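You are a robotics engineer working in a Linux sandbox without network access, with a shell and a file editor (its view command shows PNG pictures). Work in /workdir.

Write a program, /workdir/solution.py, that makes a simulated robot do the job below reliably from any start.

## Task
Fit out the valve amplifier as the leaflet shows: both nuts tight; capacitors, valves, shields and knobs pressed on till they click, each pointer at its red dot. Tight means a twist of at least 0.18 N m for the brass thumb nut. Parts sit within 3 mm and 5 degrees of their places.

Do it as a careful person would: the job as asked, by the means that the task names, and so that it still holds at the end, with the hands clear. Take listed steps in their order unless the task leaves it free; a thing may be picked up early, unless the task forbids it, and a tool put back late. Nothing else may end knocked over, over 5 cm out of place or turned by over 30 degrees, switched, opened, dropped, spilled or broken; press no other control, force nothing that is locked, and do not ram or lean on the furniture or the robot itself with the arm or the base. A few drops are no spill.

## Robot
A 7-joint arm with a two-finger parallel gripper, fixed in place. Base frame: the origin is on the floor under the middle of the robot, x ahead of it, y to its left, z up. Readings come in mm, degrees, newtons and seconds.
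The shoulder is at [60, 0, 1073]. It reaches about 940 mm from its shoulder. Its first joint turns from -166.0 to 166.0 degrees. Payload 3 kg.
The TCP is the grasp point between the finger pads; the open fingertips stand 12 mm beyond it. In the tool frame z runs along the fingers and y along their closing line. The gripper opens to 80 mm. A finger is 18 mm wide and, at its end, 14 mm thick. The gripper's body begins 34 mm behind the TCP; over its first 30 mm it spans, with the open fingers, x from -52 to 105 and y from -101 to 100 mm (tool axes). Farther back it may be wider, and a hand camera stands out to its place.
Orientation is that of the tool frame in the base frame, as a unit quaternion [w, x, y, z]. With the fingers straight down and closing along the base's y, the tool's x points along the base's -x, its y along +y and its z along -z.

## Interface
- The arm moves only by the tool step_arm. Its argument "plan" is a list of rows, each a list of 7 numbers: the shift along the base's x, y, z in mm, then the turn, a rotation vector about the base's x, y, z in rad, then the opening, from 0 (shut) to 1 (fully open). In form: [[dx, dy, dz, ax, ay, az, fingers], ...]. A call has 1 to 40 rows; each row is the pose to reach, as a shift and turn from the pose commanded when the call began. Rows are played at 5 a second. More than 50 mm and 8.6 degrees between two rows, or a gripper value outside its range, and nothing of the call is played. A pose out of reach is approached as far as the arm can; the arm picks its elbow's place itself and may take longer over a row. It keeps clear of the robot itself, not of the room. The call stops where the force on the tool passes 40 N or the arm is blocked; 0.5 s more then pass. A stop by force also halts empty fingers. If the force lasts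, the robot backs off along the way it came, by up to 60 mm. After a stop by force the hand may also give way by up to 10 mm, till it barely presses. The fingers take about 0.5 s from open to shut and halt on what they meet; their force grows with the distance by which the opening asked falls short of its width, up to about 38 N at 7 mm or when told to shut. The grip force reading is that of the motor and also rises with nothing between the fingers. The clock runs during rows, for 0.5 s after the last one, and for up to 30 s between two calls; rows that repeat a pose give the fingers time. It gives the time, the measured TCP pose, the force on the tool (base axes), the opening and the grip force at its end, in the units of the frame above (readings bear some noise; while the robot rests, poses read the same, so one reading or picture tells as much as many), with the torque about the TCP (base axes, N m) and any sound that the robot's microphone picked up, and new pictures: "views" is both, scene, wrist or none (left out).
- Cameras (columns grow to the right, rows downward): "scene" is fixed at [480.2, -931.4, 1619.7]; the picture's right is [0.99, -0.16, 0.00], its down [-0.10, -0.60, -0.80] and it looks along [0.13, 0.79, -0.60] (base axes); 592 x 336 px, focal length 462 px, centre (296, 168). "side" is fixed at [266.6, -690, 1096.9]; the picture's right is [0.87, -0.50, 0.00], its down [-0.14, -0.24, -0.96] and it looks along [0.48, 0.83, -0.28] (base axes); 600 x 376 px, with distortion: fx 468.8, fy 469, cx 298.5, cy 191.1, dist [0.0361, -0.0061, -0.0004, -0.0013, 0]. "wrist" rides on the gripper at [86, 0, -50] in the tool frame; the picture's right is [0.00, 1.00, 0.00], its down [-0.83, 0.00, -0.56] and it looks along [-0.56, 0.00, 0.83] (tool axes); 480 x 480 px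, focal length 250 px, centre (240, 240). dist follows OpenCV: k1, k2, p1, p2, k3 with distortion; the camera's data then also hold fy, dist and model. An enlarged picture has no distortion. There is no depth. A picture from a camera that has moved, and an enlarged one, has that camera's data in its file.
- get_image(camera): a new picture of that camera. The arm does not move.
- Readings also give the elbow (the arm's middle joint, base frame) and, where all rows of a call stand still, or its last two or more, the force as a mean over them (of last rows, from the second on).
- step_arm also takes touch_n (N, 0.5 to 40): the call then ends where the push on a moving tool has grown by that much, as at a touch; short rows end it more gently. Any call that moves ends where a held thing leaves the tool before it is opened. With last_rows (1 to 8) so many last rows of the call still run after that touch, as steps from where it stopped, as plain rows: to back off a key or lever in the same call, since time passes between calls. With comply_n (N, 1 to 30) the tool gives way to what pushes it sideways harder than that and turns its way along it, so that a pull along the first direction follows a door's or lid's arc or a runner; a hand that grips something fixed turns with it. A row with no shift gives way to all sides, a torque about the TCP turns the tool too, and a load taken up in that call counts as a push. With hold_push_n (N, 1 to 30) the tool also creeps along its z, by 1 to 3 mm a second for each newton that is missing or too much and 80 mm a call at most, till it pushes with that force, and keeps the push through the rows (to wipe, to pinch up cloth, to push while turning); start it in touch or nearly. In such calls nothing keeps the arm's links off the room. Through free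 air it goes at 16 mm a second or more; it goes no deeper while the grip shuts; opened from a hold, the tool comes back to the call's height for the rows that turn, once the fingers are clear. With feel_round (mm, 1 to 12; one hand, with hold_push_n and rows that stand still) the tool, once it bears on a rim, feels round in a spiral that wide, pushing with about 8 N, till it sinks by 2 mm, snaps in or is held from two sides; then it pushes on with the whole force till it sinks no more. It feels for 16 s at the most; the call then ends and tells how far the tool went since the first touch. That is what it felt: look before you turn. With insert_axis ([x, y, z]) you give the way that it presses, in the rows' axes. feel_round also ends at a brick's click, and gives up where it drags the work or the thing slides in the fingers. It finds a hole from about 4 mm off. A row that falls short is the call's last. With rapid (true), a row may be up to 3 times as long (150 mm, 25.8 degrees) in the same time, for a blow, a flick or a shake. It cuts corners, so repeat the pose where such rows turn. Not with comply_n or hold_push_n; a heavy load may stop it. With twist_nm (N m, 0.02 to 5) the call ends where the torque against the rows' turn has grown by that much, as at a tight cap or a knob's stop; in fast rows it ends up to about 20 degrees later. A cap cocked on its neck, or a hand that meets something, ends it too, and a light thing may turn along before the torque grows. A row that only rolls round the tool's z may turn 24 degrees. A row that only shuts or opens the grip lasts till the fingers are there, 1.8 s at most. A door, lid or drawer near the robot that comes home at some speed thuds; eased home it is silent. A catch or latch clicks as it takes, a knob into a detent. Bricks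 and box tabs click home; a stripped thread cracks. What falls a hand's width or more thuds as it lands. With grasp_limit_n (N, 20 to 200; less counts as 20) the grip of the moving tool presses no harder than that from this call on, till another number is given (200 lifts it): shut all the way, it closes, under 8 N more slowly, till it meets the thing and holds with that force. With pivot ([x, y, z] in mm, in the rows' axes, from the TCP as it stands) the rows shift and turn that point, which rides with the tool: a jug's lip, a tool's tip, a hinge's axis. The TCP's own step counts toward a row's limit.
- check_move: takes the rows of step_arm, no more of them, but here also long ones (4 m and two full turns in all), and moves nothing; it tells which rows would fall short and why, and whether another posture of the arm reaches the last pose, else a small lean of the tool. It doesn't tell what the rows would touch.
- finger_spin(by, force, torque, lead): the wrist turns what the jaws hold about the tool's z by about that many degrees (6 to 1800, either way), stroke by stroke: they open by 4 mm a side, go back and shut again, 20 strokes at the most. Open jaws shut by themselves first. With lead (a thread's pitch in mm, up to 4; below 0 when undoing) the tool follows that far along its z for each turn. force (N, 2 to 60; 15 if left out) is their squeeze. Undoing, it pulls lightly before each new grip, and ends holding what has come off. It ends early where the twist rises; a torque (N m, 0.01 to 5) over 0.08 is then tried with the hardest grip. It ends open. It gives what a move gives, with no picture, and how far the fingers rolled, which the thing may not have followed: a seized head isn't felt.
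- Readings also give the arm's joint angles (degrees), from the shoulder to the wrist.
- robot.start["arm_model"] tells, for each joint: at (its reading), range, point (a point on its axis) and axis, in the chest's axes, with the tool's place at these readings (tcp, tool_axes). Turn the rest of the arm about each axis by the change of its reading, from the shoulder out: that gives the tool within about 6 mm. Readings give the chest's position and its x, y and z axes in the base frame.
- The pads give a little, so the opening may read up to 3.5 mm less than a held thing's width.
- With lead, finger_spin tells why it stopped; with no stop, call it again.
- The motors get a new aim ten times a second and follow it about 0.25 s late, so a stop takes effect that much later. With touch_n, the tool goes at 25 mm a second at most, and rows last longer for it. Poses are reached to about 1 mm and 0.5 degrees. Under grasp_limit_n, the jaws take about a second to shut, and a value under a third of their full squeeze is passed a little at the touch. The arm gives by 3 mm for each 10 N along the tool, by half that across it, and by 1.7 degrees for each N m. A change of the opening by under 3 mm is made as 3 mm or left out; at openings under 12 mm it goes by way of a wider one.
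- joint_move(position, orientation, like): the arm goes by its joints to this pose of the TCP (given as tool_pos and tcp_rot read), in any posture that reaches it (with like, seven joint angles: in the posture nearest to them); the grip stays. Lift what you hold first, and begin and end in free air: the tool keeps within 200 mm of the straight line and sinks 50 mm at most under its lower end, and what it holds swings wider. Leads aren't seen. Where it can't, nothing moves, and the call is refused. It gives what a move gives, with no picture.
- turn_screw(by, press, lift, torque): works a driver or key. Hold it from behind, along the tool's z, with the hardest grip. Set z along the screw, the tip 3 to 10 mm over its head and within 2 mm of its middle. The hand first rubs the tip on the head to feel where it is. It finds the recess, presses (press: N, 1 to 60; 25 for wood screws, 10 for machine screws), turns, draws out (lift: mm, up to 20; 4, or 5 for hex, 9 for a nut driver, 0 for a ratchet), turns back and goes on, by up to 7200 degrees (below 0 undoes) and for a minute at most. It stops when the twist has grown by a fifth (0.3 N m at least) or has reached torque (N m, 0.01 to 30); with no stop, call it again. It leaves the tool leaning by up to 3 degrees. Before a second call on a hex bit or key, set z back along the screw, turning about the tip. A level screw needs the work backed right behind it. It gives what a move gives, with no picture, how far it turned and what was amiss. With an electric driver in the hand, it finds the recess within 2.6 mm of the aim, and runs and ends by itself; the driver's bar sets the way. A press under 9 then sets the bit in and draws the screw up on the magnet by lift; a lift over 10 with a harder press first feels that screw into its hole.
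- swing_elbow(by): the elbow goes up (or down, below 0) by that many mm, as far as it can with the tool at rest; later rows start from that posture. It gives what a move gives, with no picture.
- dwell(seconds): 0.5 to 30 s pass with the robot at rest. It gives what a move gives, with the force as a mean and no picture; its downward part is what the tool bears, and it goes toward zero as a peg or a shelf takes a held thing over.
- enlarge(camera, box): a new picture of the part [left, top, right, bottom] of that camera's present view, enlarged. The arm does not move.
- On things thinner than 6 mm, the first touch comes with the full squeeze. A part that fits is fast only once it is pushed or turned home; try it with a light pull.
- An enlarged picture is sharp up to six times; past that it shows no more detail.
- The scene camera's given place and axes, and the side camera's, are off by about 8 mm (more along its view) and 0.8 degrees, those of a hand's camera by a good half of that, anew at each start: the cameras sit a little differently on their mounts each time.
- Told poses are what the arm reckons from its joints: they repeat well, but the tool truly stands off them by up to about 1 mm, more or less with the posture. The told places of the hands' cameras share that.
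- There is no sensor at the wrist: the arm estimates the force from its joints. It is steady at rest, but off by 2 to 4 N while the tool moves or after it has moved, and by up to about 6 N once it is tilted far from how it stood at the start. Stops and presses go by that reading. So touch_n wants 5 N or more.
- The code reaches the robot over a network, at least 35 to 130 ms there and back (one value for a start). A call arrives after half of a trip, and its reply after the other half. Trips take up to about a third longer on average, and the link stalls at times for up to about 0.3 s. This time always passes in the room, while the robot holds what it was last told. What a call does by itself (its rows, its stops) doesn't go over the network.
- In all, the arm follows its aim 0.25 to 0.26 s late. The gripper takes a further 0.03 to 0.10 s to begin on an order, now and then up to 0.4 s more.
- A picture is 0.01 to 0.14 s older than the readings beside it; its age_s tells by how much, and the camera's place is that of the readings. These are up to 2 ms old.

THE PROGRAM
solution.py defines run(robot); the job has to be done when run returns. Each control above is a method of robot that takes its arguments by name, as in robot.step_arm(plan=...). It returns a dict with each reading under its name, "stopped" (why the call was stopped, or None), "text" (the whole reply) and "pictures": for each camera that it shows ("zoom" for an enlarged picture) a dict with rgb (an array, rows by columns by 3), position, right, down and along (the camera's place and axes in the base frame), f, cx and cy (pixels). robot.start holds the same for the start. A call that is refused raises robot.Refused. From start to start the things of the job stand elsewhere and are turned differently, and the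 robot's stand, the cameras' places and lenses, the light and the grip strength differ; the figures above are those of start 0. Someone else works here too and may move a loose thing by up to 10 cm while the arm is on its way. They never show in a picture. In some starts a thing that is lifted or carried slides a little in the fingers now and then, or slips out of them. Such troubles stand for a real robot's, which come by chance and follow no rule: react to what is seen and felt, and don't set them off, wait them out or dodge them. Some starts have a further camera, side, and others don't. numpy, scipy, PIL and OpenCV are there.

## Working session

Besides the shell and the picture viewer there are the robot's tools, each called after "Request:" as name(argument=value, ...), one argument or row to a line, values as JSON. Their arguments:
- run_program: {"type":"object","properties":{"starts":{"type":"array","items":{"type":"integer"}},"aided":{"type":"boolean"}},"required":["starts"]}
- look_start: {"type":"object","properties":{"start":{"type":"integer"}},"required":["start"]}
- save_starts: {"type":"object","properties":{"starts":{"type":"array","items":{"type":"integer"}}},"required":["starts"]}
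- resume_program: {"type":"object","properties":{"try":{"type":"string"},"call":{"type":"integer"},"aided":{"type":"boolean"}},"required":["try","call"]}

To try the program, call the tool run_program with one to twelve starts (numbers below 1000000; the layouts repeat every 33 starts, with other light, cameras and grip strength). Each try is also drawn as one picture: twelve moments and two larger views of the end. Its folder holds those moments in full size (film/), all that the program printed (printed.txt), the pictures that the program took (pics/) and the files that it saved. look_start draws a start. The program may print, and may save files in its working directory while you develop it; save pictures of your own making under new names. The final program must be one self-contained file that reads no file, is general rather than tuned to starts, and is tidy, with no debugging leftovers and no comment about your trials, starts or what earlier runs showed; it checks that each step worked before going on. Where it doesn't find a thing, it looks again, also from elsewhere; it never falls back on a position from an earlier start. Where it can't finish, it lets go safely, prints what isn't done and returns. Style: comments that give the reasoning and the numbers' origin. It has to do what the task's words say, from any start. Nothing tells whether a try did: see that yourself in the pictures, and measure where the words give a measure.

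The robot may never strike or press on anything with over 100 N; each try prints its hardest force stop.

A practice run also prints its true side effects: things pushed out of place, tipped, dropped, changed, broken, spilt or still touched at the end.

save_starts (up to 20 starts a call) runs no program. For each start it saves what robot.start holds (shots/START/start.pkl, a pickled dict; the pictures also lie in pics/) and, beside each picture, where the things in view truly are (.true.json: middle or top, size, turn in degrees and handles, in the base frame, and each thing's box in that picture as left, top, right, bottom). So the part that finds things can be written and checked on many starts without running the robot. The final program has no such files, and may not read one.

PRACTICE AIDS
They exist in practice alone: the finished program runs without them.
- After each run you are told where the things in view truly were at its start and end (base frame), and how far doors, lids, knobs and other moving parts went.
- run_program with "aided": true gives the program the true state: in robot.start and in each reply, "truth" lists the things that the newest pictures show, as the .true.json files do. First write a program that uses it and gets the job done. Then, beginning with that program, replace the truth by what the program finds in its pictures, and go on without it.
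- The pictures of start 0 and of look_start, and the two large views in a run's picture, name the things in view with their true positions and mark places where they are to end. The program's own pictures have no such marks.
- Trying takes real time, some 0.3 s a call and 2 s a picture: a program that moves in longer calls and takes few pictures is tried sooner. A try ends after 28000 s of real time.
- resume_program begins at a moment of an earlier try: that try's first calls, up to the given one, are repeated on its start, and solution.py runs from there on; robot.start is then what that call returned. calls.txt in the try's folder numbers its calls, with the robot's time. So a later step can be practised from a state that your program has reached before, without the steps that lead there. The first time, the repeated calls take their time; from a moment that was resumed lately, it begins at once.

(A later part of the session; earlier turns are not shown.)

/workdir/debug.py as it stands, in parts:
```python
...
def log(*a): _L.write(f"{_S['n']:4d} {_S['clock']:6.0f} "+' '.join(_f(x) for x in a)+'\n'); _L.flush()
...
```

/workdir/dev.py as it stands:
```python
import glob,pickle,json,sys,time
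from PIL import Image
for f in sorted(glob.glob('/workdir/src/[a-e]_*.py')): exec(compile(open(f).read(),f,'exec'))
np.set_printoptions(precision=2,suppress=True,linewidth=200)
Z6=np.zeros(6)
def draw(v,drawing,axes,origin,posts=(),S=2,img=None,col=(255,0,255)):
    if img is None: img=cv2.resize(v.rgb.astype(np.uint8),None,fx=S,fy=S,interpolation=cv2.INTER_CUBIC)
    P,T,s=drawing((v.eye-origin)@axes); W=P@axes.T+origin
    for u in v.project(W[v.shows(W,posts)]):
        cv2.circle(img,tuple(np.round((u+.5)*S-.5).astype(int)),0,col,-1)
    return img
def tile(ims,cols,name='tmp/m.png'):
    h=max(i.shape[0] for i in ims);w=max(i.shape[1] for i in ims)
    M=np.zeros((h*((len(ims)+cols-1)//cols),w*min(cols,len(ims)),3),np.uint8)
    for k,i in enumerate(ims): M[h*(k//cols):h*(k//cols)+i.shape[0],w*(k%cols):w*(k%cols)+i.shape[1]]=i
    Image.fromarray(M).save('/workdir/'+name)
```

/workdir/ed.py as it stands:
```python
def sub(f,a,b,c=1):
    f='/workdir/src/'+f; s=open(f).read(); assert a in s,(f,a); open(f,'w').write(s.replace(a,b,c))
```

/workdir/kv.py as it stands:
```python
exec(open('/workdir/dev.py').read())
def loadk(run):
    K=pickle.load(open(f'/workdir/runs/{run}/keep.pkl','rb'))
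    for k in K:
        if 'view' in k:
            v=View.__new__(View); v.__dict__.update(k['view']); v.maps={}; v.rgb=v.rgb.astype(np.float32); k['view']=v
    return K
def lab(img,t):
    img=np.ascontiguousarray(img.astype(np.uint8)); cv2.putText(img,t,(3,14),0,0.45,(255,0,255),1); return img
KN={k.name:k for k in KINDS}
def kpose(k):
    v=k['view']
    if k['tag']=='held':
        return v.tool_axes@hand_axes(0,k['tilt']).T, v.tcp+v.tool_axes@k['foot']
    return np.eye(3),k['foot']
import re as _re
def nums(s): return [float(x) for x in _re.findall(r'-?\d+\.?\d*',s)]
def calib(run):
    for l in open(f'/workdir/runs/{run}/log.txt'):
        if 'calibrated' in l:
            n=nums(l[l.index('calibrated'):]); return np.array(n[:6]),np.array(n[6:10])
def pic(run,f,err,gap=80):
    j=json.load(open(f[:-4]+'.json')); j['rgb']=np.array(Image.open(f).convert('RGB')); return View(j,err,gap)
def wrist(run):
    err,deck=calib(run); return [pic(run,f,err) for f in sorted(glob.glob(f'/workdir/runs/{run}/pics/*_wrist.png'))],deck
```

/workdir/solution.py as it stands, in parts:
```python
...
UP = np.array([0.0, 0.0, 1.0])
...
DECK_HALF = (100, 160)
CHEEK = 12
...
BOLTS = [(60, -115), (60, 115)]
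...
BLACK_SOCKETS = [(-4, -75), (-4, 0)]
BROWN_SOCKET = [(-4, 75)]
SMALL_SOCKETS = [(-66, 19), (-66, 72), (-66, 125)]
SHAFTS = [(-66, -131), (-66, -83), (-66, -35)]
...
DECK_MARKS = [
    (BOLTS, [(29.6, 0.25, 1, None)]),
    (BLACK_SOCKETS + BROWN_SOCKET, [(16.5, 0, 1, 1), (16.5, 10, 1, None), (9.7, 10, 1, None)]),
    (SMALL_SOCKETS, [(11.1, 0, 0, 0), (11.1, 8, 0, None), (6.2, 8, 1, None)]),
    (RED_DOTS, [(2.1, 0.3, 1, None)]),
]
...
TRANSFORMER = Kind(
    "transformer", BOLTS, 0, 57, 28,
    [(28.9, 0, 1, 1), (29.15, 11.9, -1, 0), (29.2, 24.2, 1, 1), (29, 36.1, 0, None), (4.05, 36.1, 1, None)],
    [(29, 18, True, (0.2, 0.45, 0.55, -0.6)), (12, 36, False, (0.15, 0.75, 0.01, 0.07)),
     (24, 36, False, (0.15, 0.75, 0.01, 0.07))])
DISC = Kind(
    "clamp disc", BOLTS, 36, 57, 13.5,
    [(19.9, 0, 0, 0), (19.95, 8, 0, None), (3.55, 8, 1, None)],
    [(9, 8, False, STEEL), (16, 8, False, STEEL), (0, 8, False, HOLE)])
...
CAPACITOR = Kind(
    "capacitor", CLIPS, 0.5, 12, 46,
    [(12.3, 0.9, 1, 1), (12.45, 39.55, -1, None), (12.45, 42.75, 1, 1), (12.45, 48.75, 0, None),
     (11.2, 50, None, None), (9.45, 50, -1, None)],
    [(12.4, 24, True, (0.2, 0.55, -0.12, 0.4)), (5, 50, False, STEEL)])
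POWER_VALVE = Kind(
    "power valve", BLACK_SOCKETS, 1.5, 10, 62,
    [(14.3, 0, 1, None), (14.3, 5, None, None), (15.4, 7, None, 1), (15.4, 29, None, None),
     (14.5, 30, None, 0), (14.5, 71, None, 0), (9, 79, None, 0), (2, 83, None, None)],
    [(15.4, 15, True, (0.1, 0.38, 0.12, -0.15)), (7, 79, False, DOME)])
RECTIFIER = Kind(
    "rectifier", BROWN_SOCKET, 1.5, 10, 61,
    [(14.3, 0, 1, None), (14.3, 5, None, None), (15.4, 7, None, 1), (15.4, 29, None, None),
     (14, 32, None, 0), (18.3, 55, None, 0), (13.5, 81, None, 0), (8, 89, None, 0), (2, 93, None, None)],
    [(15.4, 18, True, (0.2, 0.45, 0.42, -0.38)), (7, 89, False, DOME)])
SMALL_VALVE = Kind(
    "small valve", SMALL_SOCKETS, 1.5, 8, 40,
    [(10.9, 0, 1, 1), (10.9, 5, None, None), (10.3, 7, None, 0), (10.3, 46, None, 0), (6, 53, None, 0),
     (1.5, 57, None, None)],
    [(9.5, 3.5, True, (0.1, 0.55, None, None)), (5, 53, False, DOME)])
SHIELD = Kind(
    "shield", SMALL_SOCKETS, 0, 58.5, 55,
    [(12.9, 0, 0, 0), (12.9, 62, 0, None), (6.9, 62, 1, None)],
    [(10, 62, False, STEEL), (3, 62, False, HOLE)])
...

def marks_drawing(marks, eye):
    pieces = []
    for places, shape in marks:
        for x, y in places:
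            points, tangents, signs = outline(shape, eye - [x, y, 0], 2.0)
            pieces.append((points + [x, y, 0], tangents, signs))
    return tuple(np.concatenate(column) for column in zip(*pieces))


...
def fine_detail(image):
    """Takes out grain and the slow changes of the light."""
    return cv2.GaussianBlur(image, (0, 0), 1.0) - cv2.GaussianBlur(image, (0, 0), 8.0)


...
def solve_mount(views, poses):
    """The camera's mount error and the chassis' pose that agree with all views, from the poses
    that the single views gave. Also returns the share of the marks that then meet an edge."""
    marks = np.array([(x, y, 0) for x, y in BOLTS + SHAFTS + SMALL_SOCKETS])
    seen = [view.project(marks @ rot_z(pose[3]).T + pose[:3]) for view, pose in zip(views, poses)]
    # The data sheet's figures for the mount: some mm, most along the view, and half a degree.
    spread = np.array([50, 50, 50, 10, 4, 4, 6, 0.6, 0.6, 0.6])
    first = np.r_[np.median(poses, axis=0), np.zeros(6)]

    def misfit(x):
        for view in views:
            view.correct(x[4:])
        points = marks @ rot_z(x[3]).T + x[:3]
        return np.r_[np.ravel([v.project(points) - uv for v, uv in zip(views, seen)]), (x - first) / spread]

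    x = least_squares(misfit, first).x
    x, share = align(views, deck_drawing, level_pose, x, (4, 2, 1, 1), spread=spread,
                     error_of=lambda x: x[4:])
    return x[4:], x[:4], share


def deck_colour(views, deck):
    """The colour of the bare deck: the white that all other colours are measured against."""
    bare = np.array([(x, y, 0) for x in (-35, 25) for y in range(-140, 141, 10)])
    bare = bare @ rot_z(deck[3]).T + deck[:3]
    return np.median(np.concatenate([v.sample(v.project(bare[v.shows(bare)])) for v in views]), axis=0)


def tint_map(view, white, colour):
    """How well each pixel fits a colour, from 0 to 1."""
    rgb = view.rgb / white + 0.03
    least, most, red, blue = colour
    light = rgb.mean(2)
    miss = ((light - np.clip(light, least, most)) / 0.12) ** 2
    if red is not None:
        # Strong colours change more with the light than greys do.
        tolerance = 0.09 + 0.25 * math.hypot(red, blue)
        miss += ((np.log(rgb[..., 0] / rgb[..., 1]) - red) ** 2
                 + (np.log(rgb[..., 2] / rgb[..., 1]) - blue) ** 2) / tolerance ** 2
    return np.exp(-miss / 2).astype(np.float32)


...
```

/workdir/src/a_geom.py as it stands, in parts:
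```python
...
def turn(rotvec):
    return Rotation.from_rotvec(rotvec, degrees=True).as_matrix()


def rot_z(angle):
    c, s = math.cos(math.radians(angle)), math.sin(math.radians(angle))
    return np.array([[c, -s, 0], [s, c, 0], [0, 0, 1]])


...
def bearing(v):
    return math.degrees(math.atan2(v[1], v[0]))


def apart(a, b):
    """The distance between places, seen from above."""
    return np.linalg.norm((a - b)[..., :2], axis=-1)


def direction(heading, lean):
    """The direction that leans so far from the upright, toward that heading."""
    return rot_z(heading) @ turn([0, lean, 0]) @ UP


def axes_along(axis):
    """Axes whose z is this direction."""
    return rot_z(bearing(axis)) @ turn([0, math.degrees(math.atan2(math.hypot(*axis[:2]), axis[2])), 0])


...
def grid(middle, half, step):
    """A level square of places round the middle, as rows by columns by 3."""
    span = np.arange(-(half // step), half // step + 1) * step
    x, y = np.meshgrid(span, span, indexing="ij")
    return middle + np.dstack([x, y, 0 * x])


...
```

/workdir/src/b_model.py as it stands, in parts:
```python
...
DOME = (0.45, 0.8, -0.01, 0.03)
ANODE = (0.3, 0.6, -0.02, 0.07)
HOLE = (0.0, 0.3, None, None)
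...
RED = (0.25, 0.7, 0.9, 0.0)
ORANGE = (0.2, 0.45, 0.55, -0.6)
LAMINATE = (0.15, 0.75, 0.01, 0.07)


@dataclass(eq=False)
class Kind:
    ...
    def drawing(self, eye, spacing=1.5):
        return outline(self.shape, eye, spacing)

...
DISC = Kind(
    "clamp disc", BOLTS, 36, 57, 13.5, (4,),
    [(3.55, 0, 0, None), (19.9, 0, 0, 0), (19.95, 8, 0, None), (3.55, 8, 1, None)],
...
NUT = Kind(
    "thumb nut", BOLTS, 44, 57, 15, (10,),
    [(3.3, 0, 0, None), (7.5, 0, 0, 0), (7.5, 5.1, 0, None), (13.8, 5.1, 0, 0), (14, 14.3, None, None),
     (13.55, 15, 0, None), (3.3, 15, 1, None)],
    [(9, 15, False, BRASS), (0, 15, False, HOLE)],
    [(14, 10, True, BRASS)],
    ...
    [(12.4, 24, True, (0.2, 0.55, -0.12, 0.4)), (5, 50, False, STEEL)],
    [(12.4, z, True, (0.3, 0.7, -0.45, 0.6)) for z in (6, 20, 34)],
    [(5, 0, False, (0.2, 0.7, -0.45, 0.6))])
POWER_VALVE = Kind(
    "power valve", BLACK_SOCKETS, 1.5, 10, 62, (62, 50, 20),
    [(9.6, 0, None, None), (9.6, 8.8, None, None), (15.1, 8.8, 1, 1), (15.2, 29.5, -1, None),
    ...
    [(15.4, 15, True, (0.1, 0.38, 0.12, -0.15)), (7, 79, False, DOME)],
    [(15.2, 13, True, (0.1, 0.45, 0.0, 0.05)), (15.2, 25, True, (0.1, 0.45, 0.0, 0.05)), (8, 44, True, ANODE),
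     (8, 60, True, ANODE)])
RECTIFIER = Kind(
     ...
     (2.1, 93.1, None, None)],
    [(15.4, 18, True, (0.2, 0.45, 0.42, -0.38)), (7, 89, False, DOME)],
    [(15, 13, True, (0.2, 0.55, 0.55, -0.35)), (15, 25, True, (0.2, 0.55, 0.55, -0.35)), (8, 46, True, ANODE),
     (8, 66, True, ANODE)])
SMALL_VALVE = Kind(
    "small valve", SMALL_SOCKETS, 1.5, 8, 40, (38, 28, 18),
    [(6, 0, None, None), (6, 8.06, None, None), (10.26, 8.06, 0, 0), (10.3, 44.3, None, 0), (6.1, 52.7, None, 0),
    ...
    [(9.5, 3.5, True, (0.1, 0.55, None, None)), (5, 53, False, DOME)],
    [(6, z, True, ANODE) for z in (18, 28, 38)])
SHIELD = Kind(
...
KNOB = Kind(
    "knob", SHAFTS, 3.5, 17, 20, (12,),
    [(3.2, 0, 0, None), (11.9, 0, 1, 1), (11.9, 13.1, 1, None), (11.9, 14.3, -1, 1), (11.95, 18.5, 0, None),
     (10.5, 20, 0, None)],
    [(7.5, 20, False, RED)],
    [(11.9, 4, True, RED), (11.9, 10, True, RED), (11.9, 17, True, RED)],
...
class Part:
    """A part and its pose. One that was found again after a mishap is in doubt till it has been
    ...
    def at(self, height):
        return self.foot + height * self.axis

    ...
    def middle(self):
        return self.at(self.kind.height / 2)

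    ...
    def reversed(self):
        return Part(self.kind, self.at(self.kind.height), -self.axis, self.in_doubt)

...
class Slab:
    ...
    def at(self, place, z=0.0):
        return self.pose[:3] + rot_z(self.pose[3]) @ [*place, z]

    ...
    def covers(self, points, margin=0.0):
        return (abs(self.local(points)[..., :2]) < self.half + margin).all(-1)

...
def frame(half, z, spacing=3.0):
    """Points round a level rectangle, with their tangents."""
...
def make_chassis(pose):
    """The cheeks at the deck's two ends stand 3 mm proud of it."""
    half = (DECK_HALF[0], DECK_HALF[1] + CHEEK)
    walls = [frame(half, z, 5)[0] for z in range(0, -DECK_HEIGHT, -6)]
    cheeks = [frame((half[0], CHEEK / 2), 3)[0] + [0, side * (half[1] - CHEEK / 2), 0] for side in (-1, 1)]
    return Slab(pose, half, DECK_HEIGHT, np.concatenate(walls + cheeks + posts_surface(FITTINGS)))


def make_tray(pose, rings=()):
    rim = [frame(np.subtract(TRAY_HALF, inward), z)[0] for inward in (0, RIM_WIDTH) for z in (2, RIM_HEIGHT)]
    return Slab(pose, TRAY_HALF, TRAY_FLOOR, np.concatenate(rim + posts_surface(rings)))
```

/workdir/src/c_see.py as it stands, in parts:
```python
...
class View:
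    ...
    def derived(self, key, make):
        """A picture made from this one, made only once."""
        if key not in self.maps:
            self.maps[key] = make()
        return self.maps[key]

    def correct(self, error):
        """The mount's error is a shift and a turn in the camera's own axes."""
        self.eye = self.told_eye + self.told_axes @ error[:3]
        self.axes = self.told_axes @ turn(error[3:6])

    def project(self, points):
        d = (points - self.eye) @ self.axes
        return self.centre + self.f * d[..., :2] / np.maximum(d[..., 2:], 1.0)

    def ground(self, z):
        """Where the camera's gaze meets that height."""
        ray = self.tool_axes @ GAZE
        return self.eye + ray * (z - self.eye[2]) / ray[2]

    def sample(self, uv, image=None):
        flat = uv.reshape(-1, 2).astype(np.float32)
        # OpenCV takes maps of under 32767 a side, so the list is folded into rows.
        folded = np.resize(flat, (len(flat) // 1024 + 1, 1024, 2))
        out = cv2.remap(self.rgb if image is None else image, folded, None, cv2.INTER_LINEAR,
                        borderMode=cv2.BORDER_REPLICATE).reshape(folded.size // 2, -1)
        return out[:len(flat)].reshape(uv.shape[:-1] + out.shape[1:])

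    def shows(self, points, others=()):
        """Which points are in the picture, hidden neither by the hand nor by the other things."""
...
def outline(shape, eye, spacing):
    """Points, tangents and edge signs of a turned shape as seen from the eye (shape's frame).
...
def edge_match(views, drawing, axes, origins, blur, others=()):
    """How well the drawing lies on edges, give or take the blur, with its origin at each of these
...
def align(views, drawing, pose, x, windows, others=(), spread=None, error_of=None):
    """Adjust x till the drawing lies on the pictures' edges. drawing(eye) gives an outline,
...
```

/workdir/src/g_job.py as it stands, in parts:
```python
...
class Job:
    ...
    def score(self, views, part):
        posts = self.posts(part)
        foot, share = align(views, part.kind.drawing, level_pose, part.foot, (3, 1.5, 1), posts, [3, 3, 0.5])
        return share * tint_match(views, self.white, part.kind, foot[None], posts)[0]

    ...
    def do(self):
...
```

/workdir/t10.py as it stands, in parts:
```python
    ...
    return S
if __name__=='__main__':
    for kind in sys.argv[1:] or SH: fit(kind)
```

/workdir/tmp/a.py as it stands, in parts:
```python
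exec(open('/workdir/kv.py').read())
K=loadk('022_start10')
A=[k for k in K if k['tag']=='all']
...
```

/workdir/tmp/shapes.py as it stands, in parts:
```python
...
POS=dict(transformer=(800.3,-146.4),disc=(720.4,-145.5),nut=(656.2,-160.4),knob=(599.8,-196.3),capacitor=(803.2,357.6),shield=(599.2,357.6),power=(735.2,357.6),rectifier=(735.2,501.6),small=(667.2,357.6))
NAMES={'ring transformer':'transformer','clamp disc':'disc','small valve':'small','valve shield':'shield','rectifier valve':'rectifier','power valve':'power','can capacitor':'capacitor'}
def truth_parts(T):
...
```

```bash
cd /workdir && python3 - <<'E'
s=open('/workdir/src/c_see.py').read()
a=s.index('def marks_drawing(')
s=s[:a].rstrip()+'\n'
open('/workdir/src/c_see.py','w').write(s)
E
cat > src/d_find.py <<'E'


# ---------------------------------------------------------------------------------------------
# Finding the chassis and the trays
# ---------------------------------------------------------------------------------------------

def deck_drawing(eye):
    pieces = []
    for places, shape in DECK_MARKS:
        for x, y in places:
            points, tangents, signs = outline(shape, eye - [x, y, 0], 2.0)
            pieces.append((points + [x, y, 0], tangents, signs))
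    return tuple(np.concatenate(column) for column in zip(*pieces))


def tray_drawing(_eye):
    points, tangents = zip(*(frame(np.subtract(TRAY_HALF, inward), RIM_HEIGHT) for inward in (0, RIM_WIDTH)))
    return np.concatenate(points), np.concatenate(tangents), np.zeros(sum(map(len, points)))


def fine_detail(image):
    """Takes out grain and the slow changes of the light."""
    return cv2.GaussianBlur(image, (0, 0), 1.0) - cv2.GaussianBlur(image, (0, 0), 8.0)


def deck_sketch(x, y):
    """The deck is light, with dark pads, sockets and cheeks."""
    sketch = np.full(x.shape, 0.55)
    sketch[(abs(x) < DECK_HALF[0]) & (abs(y) < DECK_HALF[1] + CHEEK)] = 0.2
    sketch[(abs(x) < DECK_HALF[0]) & (abs(y) < DECK_HALF[1])] = 1.0
    for places, radius in ((BOLTS, 29), (BLACK_SOCKETS + BROWN_SOCKET, 17), (SMALL_SOCKETS, 6)):
        for px, py in places:
            sketch[np.hypot(x - px, y - py) < radius] = 0.1
    return sketch


def tray_sketch(x, y):
    return (abs(x) < TRAY_HALF[0]) & (abs(y) < TRAY_HALF[1])


def match_sketch(sketch, places, flat):
    """Poses at which the sketch best fits a picture that was laid flat over a grid of places
    3 mm apart: (match, pose) for each yaw."""
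    found, square = [], grid(np.zeros(3), 186, 3)
    for yaw in range(-40, 41, 4):
        x, y, _ = np.moveaxis(square @ rot_z(yaw), 2, 0)
        matches = cv2.matchTemplate(fine_detail(flat), fine_detail(sketch(x, y).astype(np.float32)),
                                    cv2.TM_CCOEFF_NORMED)
        _, match, _, (j, i) = cv2.minMaxLoc(matches)
        found.append((match, [*places[i + len(square) // 2, j + len(square) // 2], yaw]))
    return found


def find_deck(view, heights, others=()):
    """The chassis' pose from one picture, and the share of its marks that are seen there."""
    found = []
    for z in heights:
        places = grid(np.r_[view.ground(np.mean(heights))[:2], z], 480, 3)
        found += match_sketch(deck_sketch, places, view.sample(view.project(places)).mean(2))
    fits = [align([view], deck_drawing, level_pose, pose, (7, 4, 2, 1), others)
            for _, pose in sorted(found, reverse=True)[:3]]
    return max(fits, key=lambda fit: fit[1])


def find_tray(views, white, middle, others):
    """The pose of a tray within 200 mm of the middle, and the share of its rim that is seen there."""
    places = grid(middle, 390, 3)
    wood = sum(view.sample(view.project(places), tint_map(view, white, WOOD))[..., 0] * view.shows(places)
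               for view in views)
    _, pose = max(match_sketch(tray_sketch, places, wood))
    return align(views, tray_drawing, level_pose, pose, (8, 4, 2, 1), others, [9, 9, 0.1, 3])


def solve_mount(views, poses):
    """The camera's mount error and the chassis' pose that agree with all views, from the poses
    that the single views gave. Also returns the share of the marks that then meet an edge."""
    marks = np.array([(x, y, 0) for x, y in BOLTS + SHAFTS + SMALL_SOCKETS])
    seen = [view.project(marks @ rot_z(pose[3]).T + pose[:3]) for view, pose in zip(views, poses)]
    # The data sheet's figures for the mount: some mm, most along the view, and half a degree.
    spread = np.array([50, 50, 50, 10, 4, 4, 6, 0.6, 0.6, 0.6])
    first = np.r_[np.median(poses, axis=0), np.zeros(6)]

    def misfit(x):
        for view in views:
            view.correct(x[4:])
        points = marks @ rot_z(x[3]).T + x[:3]
        return np.r_[np.ravel([v.project(points) - uv for v, uv in zip(views, seen)]), (x - first) / spread]

    x = least_squares(misfit, first).x
    x, share = align(views, deck_drawing, level_pose, x, (4, 2, 1, 1), spread=spread,
                     error_of=lambda x: x[4:])
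    return x[4:], x[:4], share


def deck_colour(views, chassis):
    """The colour of the bare deck: the white that all other colours are measured against."""
    bare = np.array([chassis.at((x, y)) for x in (-35, 25) for y in range(-140, 141, 10)])
    return np.median(np.concatenate([v.sample(v.project(bare[v.shows(bare)])) for v in views]), axis=0)


# ---------------------------------------------------------------------------------------------
# Finding parts: colour gives the candidates, the outline their pose, and both together a score.
# ---------------------------------------------------------------------------------------------

def tint_map(view, white, colour):
    """How well each pixel fits a colour, from 0 to 1."""
    def make():
        rgb = view.rgb / white + 0.03
        least, most, red, blue = colour
        light = rgb.mean(2)
        miss = ((light - np.clip(light, least, most)) / 0.12) ** 2
        if red is not None:
            # Strong colours change more with the light than greys do.
            tolerance = 0.09 + 0.25 * math.hypot(red, blue)
            miss += ((np.log(rgb[..., 0] / rgb[..., 1]) - red) ** 2
                     + (np.log(rgb[..., 2] / rgb[..., 1]) - blue) ** 2) / tolerance ** 2
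        return np.exp(-miss / 2).astype(np.float32)

    return view.derived(colour, make)


def tint_match(views, white, kind, feet, axis, others):
    """How well the colours fit a part with that axis and its foot at each of these places."""
    total, count = np.zeros(len(feet)), np.zeros(len(feet))
    axes, tints = axes_along(axis), kind.tints(axis)
    uppermost = feet + kind.height * axis * (0.5 if tints is kind.lying else axis[2] > 0)
    for view in views:
        seen = view.shows(uppermost, others) & view.shows(feet + kind.height / 4 * axis)
        to_eye = (view.eye - feet[seen]) @ axes
        facing = np.arctan2(to_eye[:, 1], to_eye[:, 0])[:, None]
        match = np.ones(seen.sum())
        for r, z, on_flank, colour in tints:
            a = facing + (np.array([-0.7, 0, 0.7]) if on_flank else np.arange(6 if r else 1) * np.pi / 3)
            points = feet[seen, None] + np.dstack([r * np.cos(a), r * np.sin(a), z + 0 * a]) @ axes.T
            fit = view.sample(view.project(points), tint_map(view, white, colour)).mean((1, 2))
            if on_flank:
                # From under 15 degrees off its axis a flank hardly shows.
                fit[np.hypot(to_eye[:, 0], to_eye[:, 1]) < 0.27 * abs(to_eye[:, 2])] = 0.6
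            match *= fit
        total[seen] += match ** (1 / len(tints))
        count[seen] += 1
    # What only one of several pictures shows is less sure.
    return total / np.maximum(count, min(len(views), 1.3))


def fit_part(views, white, part, others, windows, spread):
    """Aligns a part whose pose is known give or take the spread (across, in height, in lean).
    Returns it, the share of its outline that is seen, and the fit of its colours."""
    kind, axes = part.kind, axes_along(part.axis)

    def pose(x):
        turned = axes @ turn([*x[3:], 0])
        return turned, part.middle + x[:3] - kind.height / 2 * turned[:, 2]

    x, share = align(views, kind.drawing, pose, np.zeros(5), windows, others, np.repeat(spread, (2, 1, 2)))
    turned, foot = pose(x)
    tint = tint_match(views, white, kind, foot[None], turned[:, 2], others)[0]
    return Part(kind, foot, turned[:, 2], part.in_doubt), share, tint


def nudge(views, part, half, others):
    """The part moved, on its level and within half, to where its outline lies on the most edges."""
    feet = grid(part.foot, half, half / 7).reshape(-1, 3)
    match = edge_match(views, part.kind.drawing, axes_along(part.axis), feet, half / 14, others)
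    return Part(part.kind, feet[(match - 1e-6 * apart(feet, part.foot)).argmax()], part.axis, part.in_doubt)


def standing_candidates(views, white, kind, axis, ground, weight, others):
    """Where parts of this kind may stand, on their feet or heads, on a grid of places 2.5 mm apart."""
    feet = ground.reshape(-1, 3) + kind.height * (axis[2] < 0) * UP
    match = tint_match(views, white, kind, feet, axis, others).reshape(weight.shape) * weight
    match = ndimage.gaussian_filter(match, 0.8)
    peaks = np.flatnonzero((match == ndimage.maximum_filter(match, 7)) & (match > 0.3))
    # A part gives a lone peak, whereas a rim or a cable gives a ridge.
    around = ndimage.maximum_filter(match, footprint=abs(np.hypot(*np.mgrid[-6:7, -6:7]) - 5.5) < 0.6)
    peaks = peaks[np.argsort((0.7 * around - match).ravel()[peaks])][:16]
    return [nudge(views, Part(kind, feet[k], axis), 10, others) for k in peaks]


def lying_candidates(views, white, kind, ground, weight, others):
    """Where parts of this kind may lie, on the same grid and at every tenth degree of heading."""
    middles = ground[weight > 0] + kind.radius * UP
    # An outline changes little within a patch 100 mm wide.
    patches = np.unique(middles // [100, 100, 20], axis=0, return_inverse=True)[1].ravel()
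    found = []
    for heading in range(0, 360, 10):
        axis = direction(heading, 90)
        feet = middles - kind.height / 2 * axis
        match = tint_match(views, white, kind, feet, axis, [])
        for patch in np.unique(patches[match > 0.25]):
            ks = np.flatnonzero((patches == patch) & (match > 0.25))
            edges = edge_match(views, lambda eye: kind.drawing(eye, 6), axes_along(axis), feet[ks], 1.5, others)
            merit = edges * np.sqrt(match[ks])
            found += [(merit[k], Part(kind, feet[ks[k]], axis)) for k in np.argsort(-merit)[:3]]
    best = []
    for _, part in sorted(found, key=lambda one: -one[0]):
        if len(best) < 12 and all(apart(part.middle, p.middle) > 10 or part.axis @ p.axis < 0.9 for p in best):
            best.append(part)
    return best
E
cat > t12.py <<'E'
exec(open('/workdir/kv.py').read())
TN={'ring transformer':TRANSFORMER,'clamp disc':DISC,'small valve':SMALL_VALVE,'valve shield':SHIELD,'rectifier valve':RECTIFIER,'power valve':POWER_VALVE,'can capacitor':CAPACITOR}
def tpart(e):
    k=TN[e['name']]; return k,np.array(e['centre'])
if __name__=='__main__':
  ims=[]; OUT=[]
  for run in('022_start10','021_start5'):
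    K=loadk(run); N=[k for k in K if k['tag']=='near']
    for i in range(0,len(N),3):
        V=[n['view'] for n in N[i:i+3]]; e=N[i]['thing']; kind,c=tpart(e); white=N[i]['white']
        best=[]
        for h in range(0,360,10):
            ax=direction(h,e['tilt']); p=Part(kind,c-ax*kind.height/2,ax)
            best.append((edge_match(V,kind.drawing,axes_along(ax),p.foot[None],1.5)[0],h,p))
        R=[(*fit_part(V,white,p,[],(4,2,1,.6),(3,3,8)),h) for _,h,p in sorted(best,key=lambda b:-b[0])[:6]]
        p,sh,ti,h=max(R,key=lambda r:r[1])
        q,sq,tq=fit_part(V,white,p.reversed(),[],(4,2,1,.6),(3,3,8))
        print(kind.name,'d',p.middle-c,'lean %.1f/%d head %.0f/%d share %.2f tint %.2f | rev %.2f %.2f'%(p.lean,e['tilt'],bearing(p.axis),e['yaw'],sh,ti,sq,tq))
        OUT.append((run,i,kind.name,p.foot,p.axis))
        for v in V[:2]: ims.append(cv2.resize(draw(v,kind.drawing,axes_along(p.axis),p.foot,S=1),(320,320),interpolation=cv2.INTER_AREA) if 0 else draw(v,kind.drawing,axes_along(p.axis),p.foot,S=1)[80:400,80:400])
        A=axes_along(p.axis)
        for r,z,fl,col in kind.tints(p.axis):
            cs=[]
            for v in V:
                t=(v.eye-p.foot)@A; a=math.atan2(t[1],t[0])+np.array([-.7,0,.7])
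                g=v.sample(v.project(np.c_[r*np.cos(a),r*np.sin(a),z+0*a]@A.T+p.foot))/white+.03; cs+=list(g)
            g=np.array(cs); print('     ',z,np.percentile(g.mean(1),[10,50,90]),np.median(np.log(g[:,0]/g[:,1])).round(2),np.median(np.log(g[:,2]/g[:,1])).round(2))
  tile(ims,6); pickle.dump(OUT,open('tmp/fallen.pkl','wb'))
E
python3 t12.py
```

```text
transformer d [ 1.18 -1.72 -0.94] lean 170.3/170 head 95/-36 share 0.91 tint 0.70 | rev 0.89 0.78
      18 [0.27 0.34 0.48] 0.24 -0.25
      36 [0.25 0.28 0.31] 0.01 0.08
      36 [0.27 0.3  0.33] 0.02 0.07
clamp disc d [ 0.49 -1.94 -0.68] lean 90.1/90 head 75/-15 share 0.95 tint 0.78 | rev 0.95 0.78
      4 [0.57 0.63 0.93] 0.01 0.04
small valve d [ 1.36 -1.17 -1.34] lean 94.9/90 head 74/-17 share 0.76 tint 0.92 | rev 0.68 0.77
      18 [0.43 0.48 0.5 ] -0.03 0.08
      28 [0.43 0.48 0.66] -0.04 0.09
      38 [0.4  0.47 0.53] -0.03 0.05
small valve d [ 0.66 -0.29 -0.2 ] lean 90.2/90 head -20/-102 share 0.68 tint 0.94 | rev 0.60 0.93
      18 [0.41 0.45 0.51] -0.01 0.04
      28 [0.4  0.43 0.48] -0.02 0.06
      38 [0.4  0.44 0.53] -0.02 0.07
small valve d [ 0.8  -1.36  0.03] lean 96.2/98 head 166/-109 share 0.90 tint 0.97 | rev 0.73 0.96
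      18 [0.42 0.45 0.53] -0.03 0.08
      28 [0.43 0.47 0.53] -0.02 0.08
      38 [0.42 0.43 0.52] -0.02 0.07
shield d [ 0.82 -1.75 -0.48] lean 90.0/90 head -96/-6 share 0.83 tint 0.79 | rev 0.72 0.79
      6 [0.58 0.66 0.84] -0.02 0.07
      22 [0.52 0.66 0.86] -0.02 0.06
      40 [0.48 0.68 0.85] -0.01 0.06
      56 [0.47 0.68 0.83] -0.02 0.06
rectifier d [ 0.57 -1.67  0.47] lean 109.5/110 head 72/57 share 0.66 tint 0.86 | rev 0.32 0.04
      13 [0.37 0.4  0.47] 0.44 -0.4
      25 [0.37 0.4  0.45] 0.44 -0.39
      46 [0.4  0.42 0.46] -0.04 0.06
      66 [0.38 0.41 0.47] -0.03 0.05
power valve d [ 0.75 -1.16  0.04] lean 89.9/91 head 115/-157 share 0.68 tint 0.87 | rev 0.39 0.57
      13 [0.23 0.28 0.35] 0.01 0.07
      25 [0.23 0.3  0.32] 0.01 0.09
      44 [0.39 0.58 0.62] -0.03 0.1
      60 [0.38 0.51 0.62] -0.04 0.11
power valve d [ 0.34 -2.38  0.08] lean 90.5/91 head 61/-26 share 0.68 tint 0.88 | rev 0.40 0.50
      13 [0.25 0.3  0.38] 0.01 0.08
      25 [0.25 0.28 0.35] 0.01 0.08
      44 [0.41 0.53 0.62] -0.03 0.08
      60 [0.43 0.51 0.66] -0.02 0.08
capacitor d [ 1.08 -1.75 -0.95] lean 90.0/90 head -43/47 share 0.90 tint 0.95 | rev 0.59 0.96
      6 [0.44 0.51 0.59] -0.5 0.6
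      20 [0.41 0.51 0.59] -0.53 0.59
      34 [0.41 0.51 0.58] -0.51 0.58
shield d [-0.82  0.14 -2.03] lean 83.6/83 head -11/47 share 0.34 tint 0.55 | rev 0.35 0.55
      6 [0.44 0.61 0.8 ] 0.01 -0.04
      22 [0.36 0.72 0.94] -0.01 0.07
      40 [0.42 0.81 0.96] -0.01 0.07
      56 [0.47 0.65 0.86] 0.1 -0.13Traceback (most recent call last):
  File "<stdin>", line 2, in <module>
ValueError: substring not found
```

View /workdir/tmp/m.png

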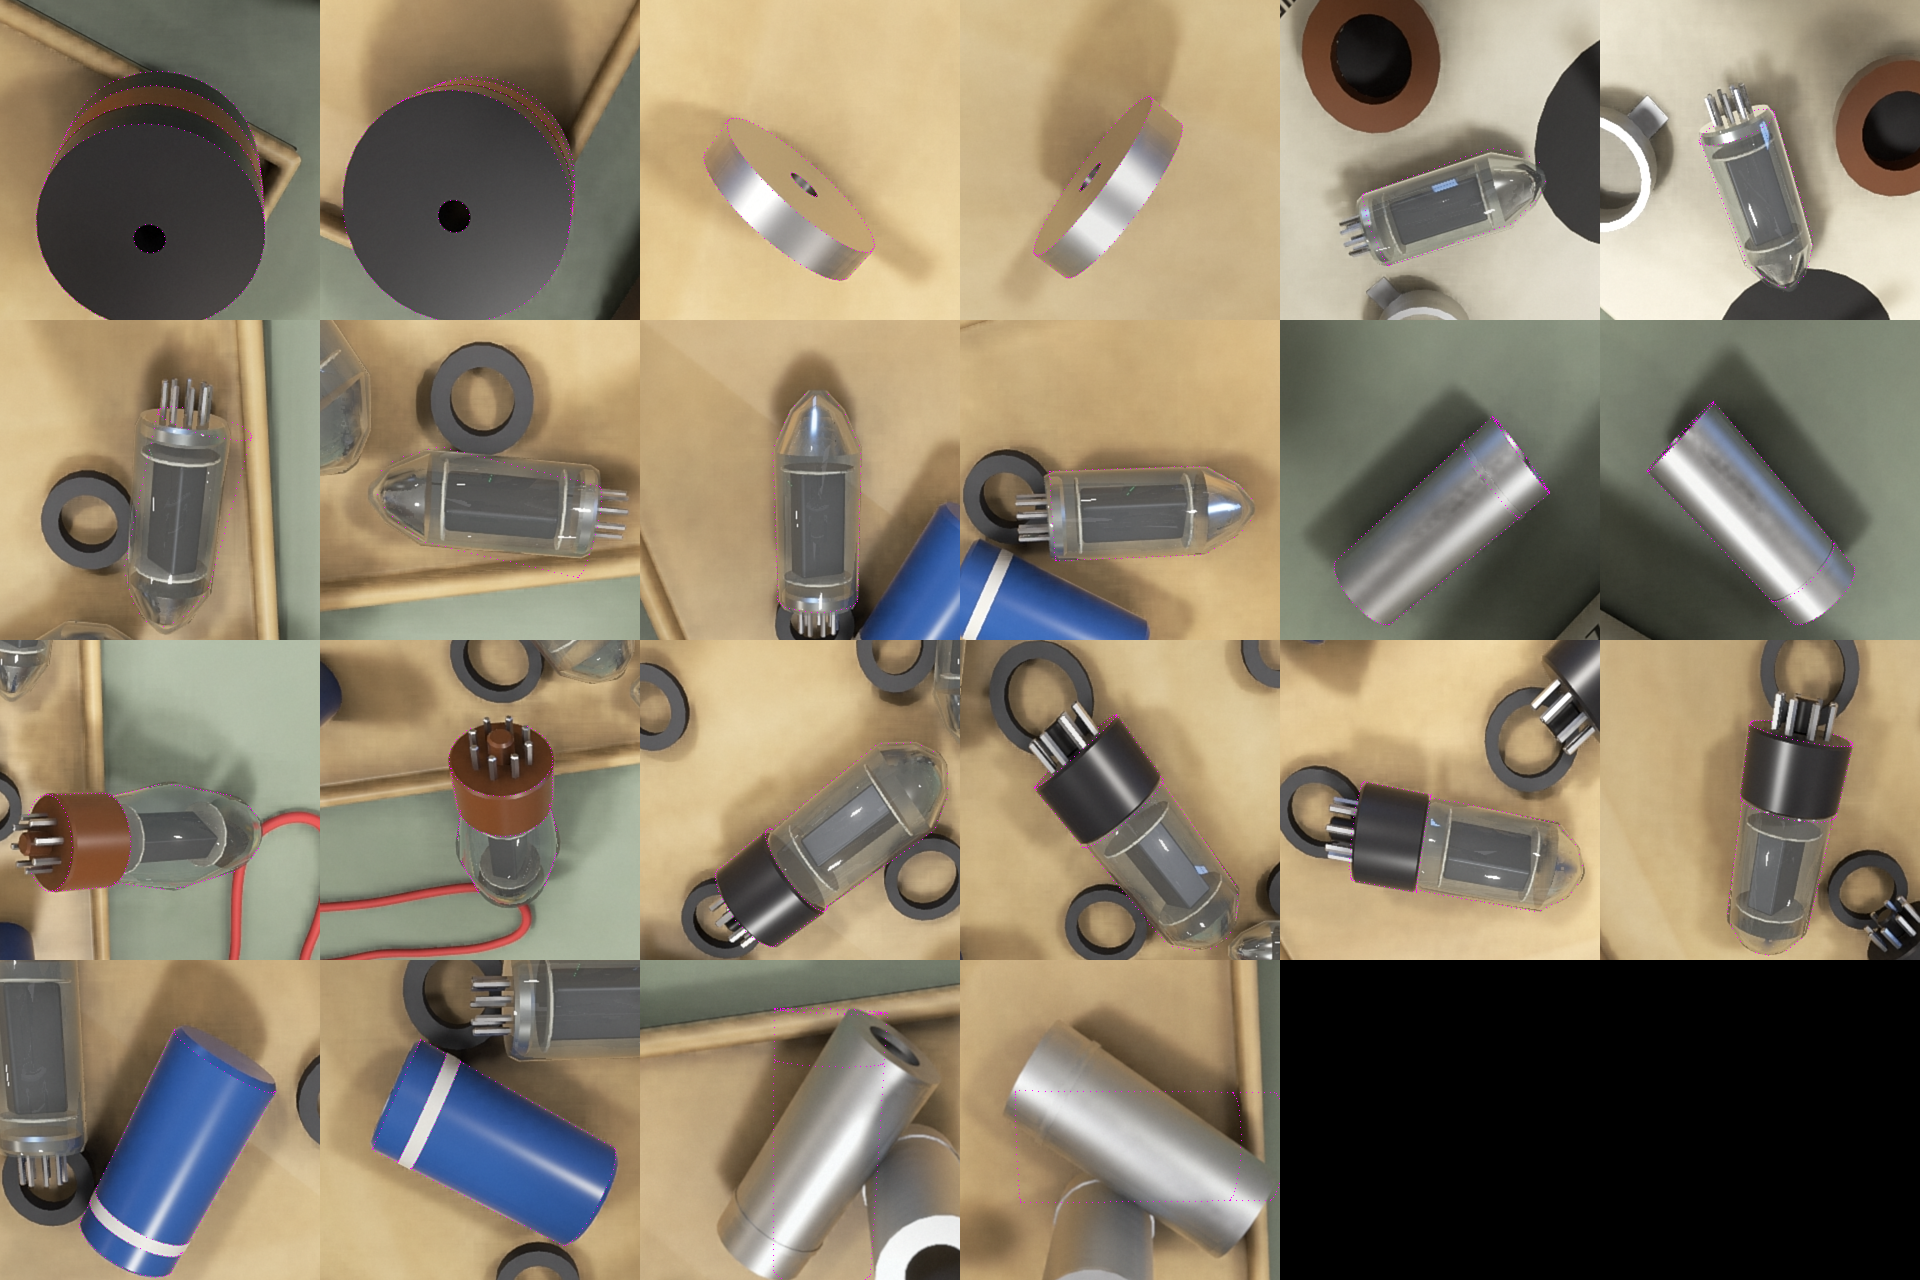

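```bash
cd /workdir && python3 - <<'E'
from ed import sub
sub('b_model.py','ANODE = (0.3, 0.6, -0.02, 0.07)','ANODE = (0.3, 0.6, -0.03, 0.08)')
sub('b_model.py','ORANGE = (0.2, 0.45, 0.55, -0.6)','ORANGE = (0.2, 0.45, 0.55, -0.6)\nBLUE = (0.25, 0.65, -0.45, 0.58)\nBLACK = (0.1, 0.38, 0.02, 0.06)\nBROWN = (0.2, 0.5, 0.43, -0.39)')
sub('b_model.py','(0.3, 0.7, -0.45, 0.6)','BLUE'); sub('b_model.py','(0.2, 0.7, -0.45, 0.6)','BLUE')
sub('b_model.py','''    [(15.2, 13, True, (0.1, 0.45, 0.0, 0.05)), (15.2, 25, True, (0.1, 0.45, 0.0, 0.05)), (8, 44, True, ANODE),
     (8, 60, True, ANODE)])''','''    [(15.2, 13, True, BLACK), (15.2, 25, True, BLACK), (6, 44, True, ANODE), (6, 60, True, ANODE)])''')
sub('b_model.py','''    [(15.4, 18, True, (0.2, 0.45, 0.42, -0.38)), (7, 89, False, DOME)],
    [(15, 13, True, (0.2, 0.55, 0.55, -0.35)), (15, 25, True, (0.2, 0.55, 0.55, -0.35)), (8, 46, True, ANODE),
     (8, 66, True, ANODE)])''','''    [(15.4, 18, True, BROWN), (7, 89, False, DOME)],
    [(15, 13, True, BROWN), (15, 25, True, BROWN), (6, 46, True, ANODE), (6, 66, True, ANODE)])''')
sub('b_model.py','[(6, z, True, ANODE) for z in (18, 28, 38)]','[(5, z, True, ANODE) for z in (18, 28, 38)]')
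E
cat >> src/d_find.py <<'E'


def refine(views, white, part, others):
    """The pose of a part that may lean any way, and its score. Edges of glass and bright steel are
    faint and easily mistaken, so the alignment is begun from several leans round the best so far."""
    best = (0.0, part)
    for step in (9, 5):
        around = best[1]
        for a, b in itertools.product((0, -step, step), repeat=2):
            axis = axes_along(around.axis) @ turn([a, b, 0]) @ UP
            start = Part(part.kind, around.middle - part.kind.height / 2 * axis, axis, part.in_doubt)
            fitted, share, tint = fit_part(views, white, nudge(views, start, 5, others), others, (2.5, 1.2, 0.6), (3, 4, 5))
            if share * tint > best[0]:
                best = (share * tint, fitted)
    return best
E
cat > t13.py <<'E'
exec(open('/workdir/t12.py').read().split("if __name__")[0])
def setup(run):
    K=loadk(run); A=[k for k in K if k['tag']=='all']; deck=A[0]['deck']; white=A[0]['white']; ch=make_chassis(deck)
    trays=[]
    for vs,side in ((A[:4],320),(A[-4:],-320)):
        pose,sh=find_tray([k['view'] for k in vs[:2]],white,ch.at((-10,side),-47),[ch]); print('tray',pose,sh); trays.append(make_tray(pose))
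    def ground(P):
        P=P.copy(); P[...,2]=deck[2]-52
        for s in trays+[ch]: P[s.covers(P),2]=s.pose[2]
        return P
    return K,A,ch,white,ground
if __name__=='__main__':
  for run,jobs in (('022_start10',[(0,(-10,320),[CAPACITOR,POWER_VALVE,RECTIFIER,SMALL_VALVE,SHIELD]),(4,(-10,0),[SMALL_VALVE,SHIELD]),(8,(-10,-320),[TRANSFORMER,DISC,NUT,KNOB])]),('021_start5',[(0,(-10,320),[SHIELD,SMALL_VALVE]),(4,(-10,-320),[NUT,KNOB,DISC])])):
    K,A,ch,white,ground=setup(run)
    for i,place,kinds in jobs:
        V=[k['view'] for k in A[i:i+3]]; G=ground(grid(ch.at(place),180,2.5)); W=np.ones(G.shape[:2]); ims=[cv2.resize(v.rgb.astype(np.uint8),None,fx=2,fy=2) for v in V[1:2]]
        for kind in kinds:
            t0=time.time(); C=standing_candidates(V,white,kind,UP,G,W,[ch])
            if kind.headlong: C+=standing_candidates(V,white,kind,-UP,G,W,[ch])
            t1=time.time(); C+=lying_candidates(V,white,kind,G,W,[ch]); t2=time.time()
            R=sorted([fit_part(V,white,c,[ch],(4,2,1),(4,4,10)) for c in C],key=lambda r:-r[1]*r[2]); out=[]
            for p,sh,ti in R:
                if any(np.linalg.norm(p.middle-q.middle)<8 and p.axis@q.axis>.9 for q,_,_ in out): continue
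                out.append((p,sh,ti))
            T=[e for e in A[i]['truth'] if TN.get(e['name']) is kind]
            def tag(p):
                if not T: return str(p.middle.round()[:2])
                e=min(T,key=lambda e:np.linalg.norm(p.middle-e['centre'])); d=np.linalg.norm(p.middle-e['centre'])
                return 'OK' if d<5 and abs(p.lean-e['tilt'])<15 else '~%d'%d
            print(kind.name,'%.0f+%.0f+%.0fs'%(t1-t0,t2-t1,time.time()-t2),' | '.join('%.2f*%.2f L%.0f %s'%(sh,ti,p.lean,tag(p)) for p,sh,ti in out[:7]))
E
python3 t13.py
```

```text
Traceback (most recent call last):
  File "/workdir/t13.py", line 14, in <module>
    K,A,ch,white,ground=setup(run)
                        ~~~~~^^^^^
  File "/workdir/t13.py", line 6, in setup
    pose,sh=find_tray([k['view'] for k in vs[:2]],white,ch.at((-10,side),-47),[ch]); print('tray',pose,sh); trays.append(make_tray(pose))
            ~~~~~~~~~^^^^^^^^^^^^^^^^^^^^^^^^^^^^^^^^^^^^^^^^^^^^^^^^^^^^^^^^^^^^^^
  File "/workdir/src/d_find.py", line 71, in find_tray
    return align(views, tray_drawing, level_pose, pose, (8, 4, 2, 1), others, [9, 9, 0.1, 3])
                                      ^^^^^^^^^^
NameError: name 'level_pose' is not defined
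```

```bash
cd /workdir && cat >> src/c_see.py <<'E'


def level_pose(x):
    """Axes and origin of a thing that stands level: x, y, z and yaw."""
    return rot_z(x[3]), np.asarray(x[:3], float)
E
time python3 t13.py
```

```text
tray [655.28 429.24 744.28   0.33] 0.7160686427457098
tray [ 670.31 -219.98  744.34    4.7 ] 0.6131202691337259
capacitor 0+5+0s 0.82*0.93 L1 OK | 0.78*0.95 L90 OK | 0.58*0.94 L92 ~7 | 0.42*0.68 L179 ~13 | 0.30*0.67 L83 OK | 0.33*0.54 L89 ~5 | 0.33*0.53 L96 ~7
power valve 0+6+0s 0.68*0.87 L89 OK | 0.67*0.80 L89 OK | 0.62*0.53 L85 ~6 | 0.63*0.50 L80 ~5 | 0.49*0.54 L92 ~17 | 0.55*0.47 L93 ~16 | 0.38*0.62 L97 ~8
rectifier 0+6+0s 0.41*0.75 L93 ~12 | 0.45*0.49 L97 ~64 | 0.47*0.46 L3 ~156 | 0.37*0.56 L90 ~9 | 0.45*0.45 L2 ~199 | 0.35*0.57 L2 ~291 | 0.35*0.50 L2 ~34
small valve 0+6+0s 0.72*0.81 L90 ~115 | 0.63*0.92 L83 ~138 | 0.93*0.58 L3 ~119 | 0.66*0.81 L90 ~88 | 0.68*0.77 L83 ~110 | 0.56*0.91 L95 ~134 | 0.63*0.74 L6 ~75
shield 1+11+1s 0.91*1.00 L1 OK | 0.84*1.00 L1 OK | 0.77*1.00 L179 ~2 | 0.65*1.00 L179 ~2 | 0.48*0.99 L179 ~127 | 0.48*0.97 L178 ~142 | 0.49*0.95 L178 ~109
small valve 0+6+0s 0.88*0.58 L4 ~226 | 0.58*0.69 L6 ~226 | 0.57*0.66 L0 ~79 | 0.64*0.55 L5 ~24 | 0.38*0.71 L5 ~60 | 0.38*0.61 L3 ~118 | 0.44*0.48 L3 ~142
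shield 1+15+1s 0.42*0.87 L179 ~178 | 0.39*0.91 L179 ~200 | 0.38*0.82 L177 ~217 | 0.34*0.77 L180 ~244 | 0.28*0.74 L177 ~255 | 0.33*0.63 L178 ~216 | 0.23*0.78 L178 ~192
transformer 0+5+0s 0.85*0.93 L1 OK | 0.84*0.82 L10 ~2 | 0.23*0.43 L90 ~13 | 0.21*0.39 L89 ~15 | 0.21*0.40 L91 ~15 | 0.20*0.41 L89 ~13 | 0.22*0.35 L91 ~10
clamp disc 0+8+0s 0.99*0.97 L3 OK | 0.91*0.81 L90 OK | 0.91*0.81 L90 OK | 0.58*0.51 L92 ~147 | 0.39*0.67 L90 ~154 | 0.28*0.87 L88 ~15 | 0.37*0.66 L90 ~154
thumb nut 0+4+1s 0.95*0.99 L3 [ 619. -187.] | 0.84*0.97 L180 [ 573. -253.] | 0.80*0.96 L1 [ 573. -253.] | 0.49*0.99 L176 [ 619. -187.] | 0.49*0.92 L88 [ 571. -247.] | 0.50*0.84 L91 [ 579. -254.] | 0.49*0.84 L90 [ 574. -253.]
knob 0+4+0s 0.74*0.78 L1 [ 553. -181.] | 0.74*0.76 L1 [ 573. -301.] | 0.64*0.79 L1 [ 566. -228.] | 0.57*0.75 L89 [ 573. -300.] | 0.52*0.72 L90 [ 574. -301.] | 0.44*0.80 L93 [ 568. -228.] | 0.46*0.75 L90 [ 565. -229.]
tray [604.54 379.38 743.95  -1.61] 0.7033762057877814
tray [ 586.28 -273.78  743.83   -0.82] 0.5768942235558889
shield 1+10+1s 0.87*0.99 L1 OK | 0.81*0.99 L1 OK | 0.71*1.00 L179 ~1 | 0.64*1.00 L179 ~1 | 0.60*0.88 L178 ~134 | 0.49*0.81 L177 ~146 | 0.47*0.82 L179 ~70
small valve 0+5+0s 0.83*0.70 L4 OK | 0.71*0.80 L2 ~75 | 0.68*0.83 L4 ~64 | 0.77*0.73 L3 OK | 0.67*0.78 L1 ~63 | 0.74*0.65 L2 OK | 0.43*0.64 L3 ~102
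thumb nut 0+3+0s 0.88*0.99 L8 [ 537. -306.] | 0.83*0.70 L87 [ 510. -220.] | 0.54*0.98 L171 [ 537. -306.] | 0.68*0.71 L93 [ 506. -218.] | 0.50*0.95 L76 [ 540. -309.] | 0.45*0.97 L83 [ 536. -310.] | 0.44*0.97 L84 [ 532. -307.]
knob 0+4+0s 0.78*0.90 L87 [ 488. -187.] | 0.77*0.86 L93 [ 482. -350.] | 0.72*0.84 L86 [ 510. -277.] | 0.61*0.89 L95 [ 487. -188.] | 0.64*0.82 L86 [ 481. -350.] | 0.55*0.83 L97 [ 510. -276.] | 0.57*0.79 L7 [ 481. -351.]
clamp disc 0+8+0s 0.93*0.98 L4 OK | 0.92*0.95 L2 OK | 0.71*0.73 L89 ~183 | 0.70*0.73 L91 ~185 | 0.29*0.70 L87 ~152 | 0.28*0.68 L92 ~151 | 0.21*0.69 L9 ~154
real	2m0.637s
user	1m59.190s
sys	0m1.672s
```

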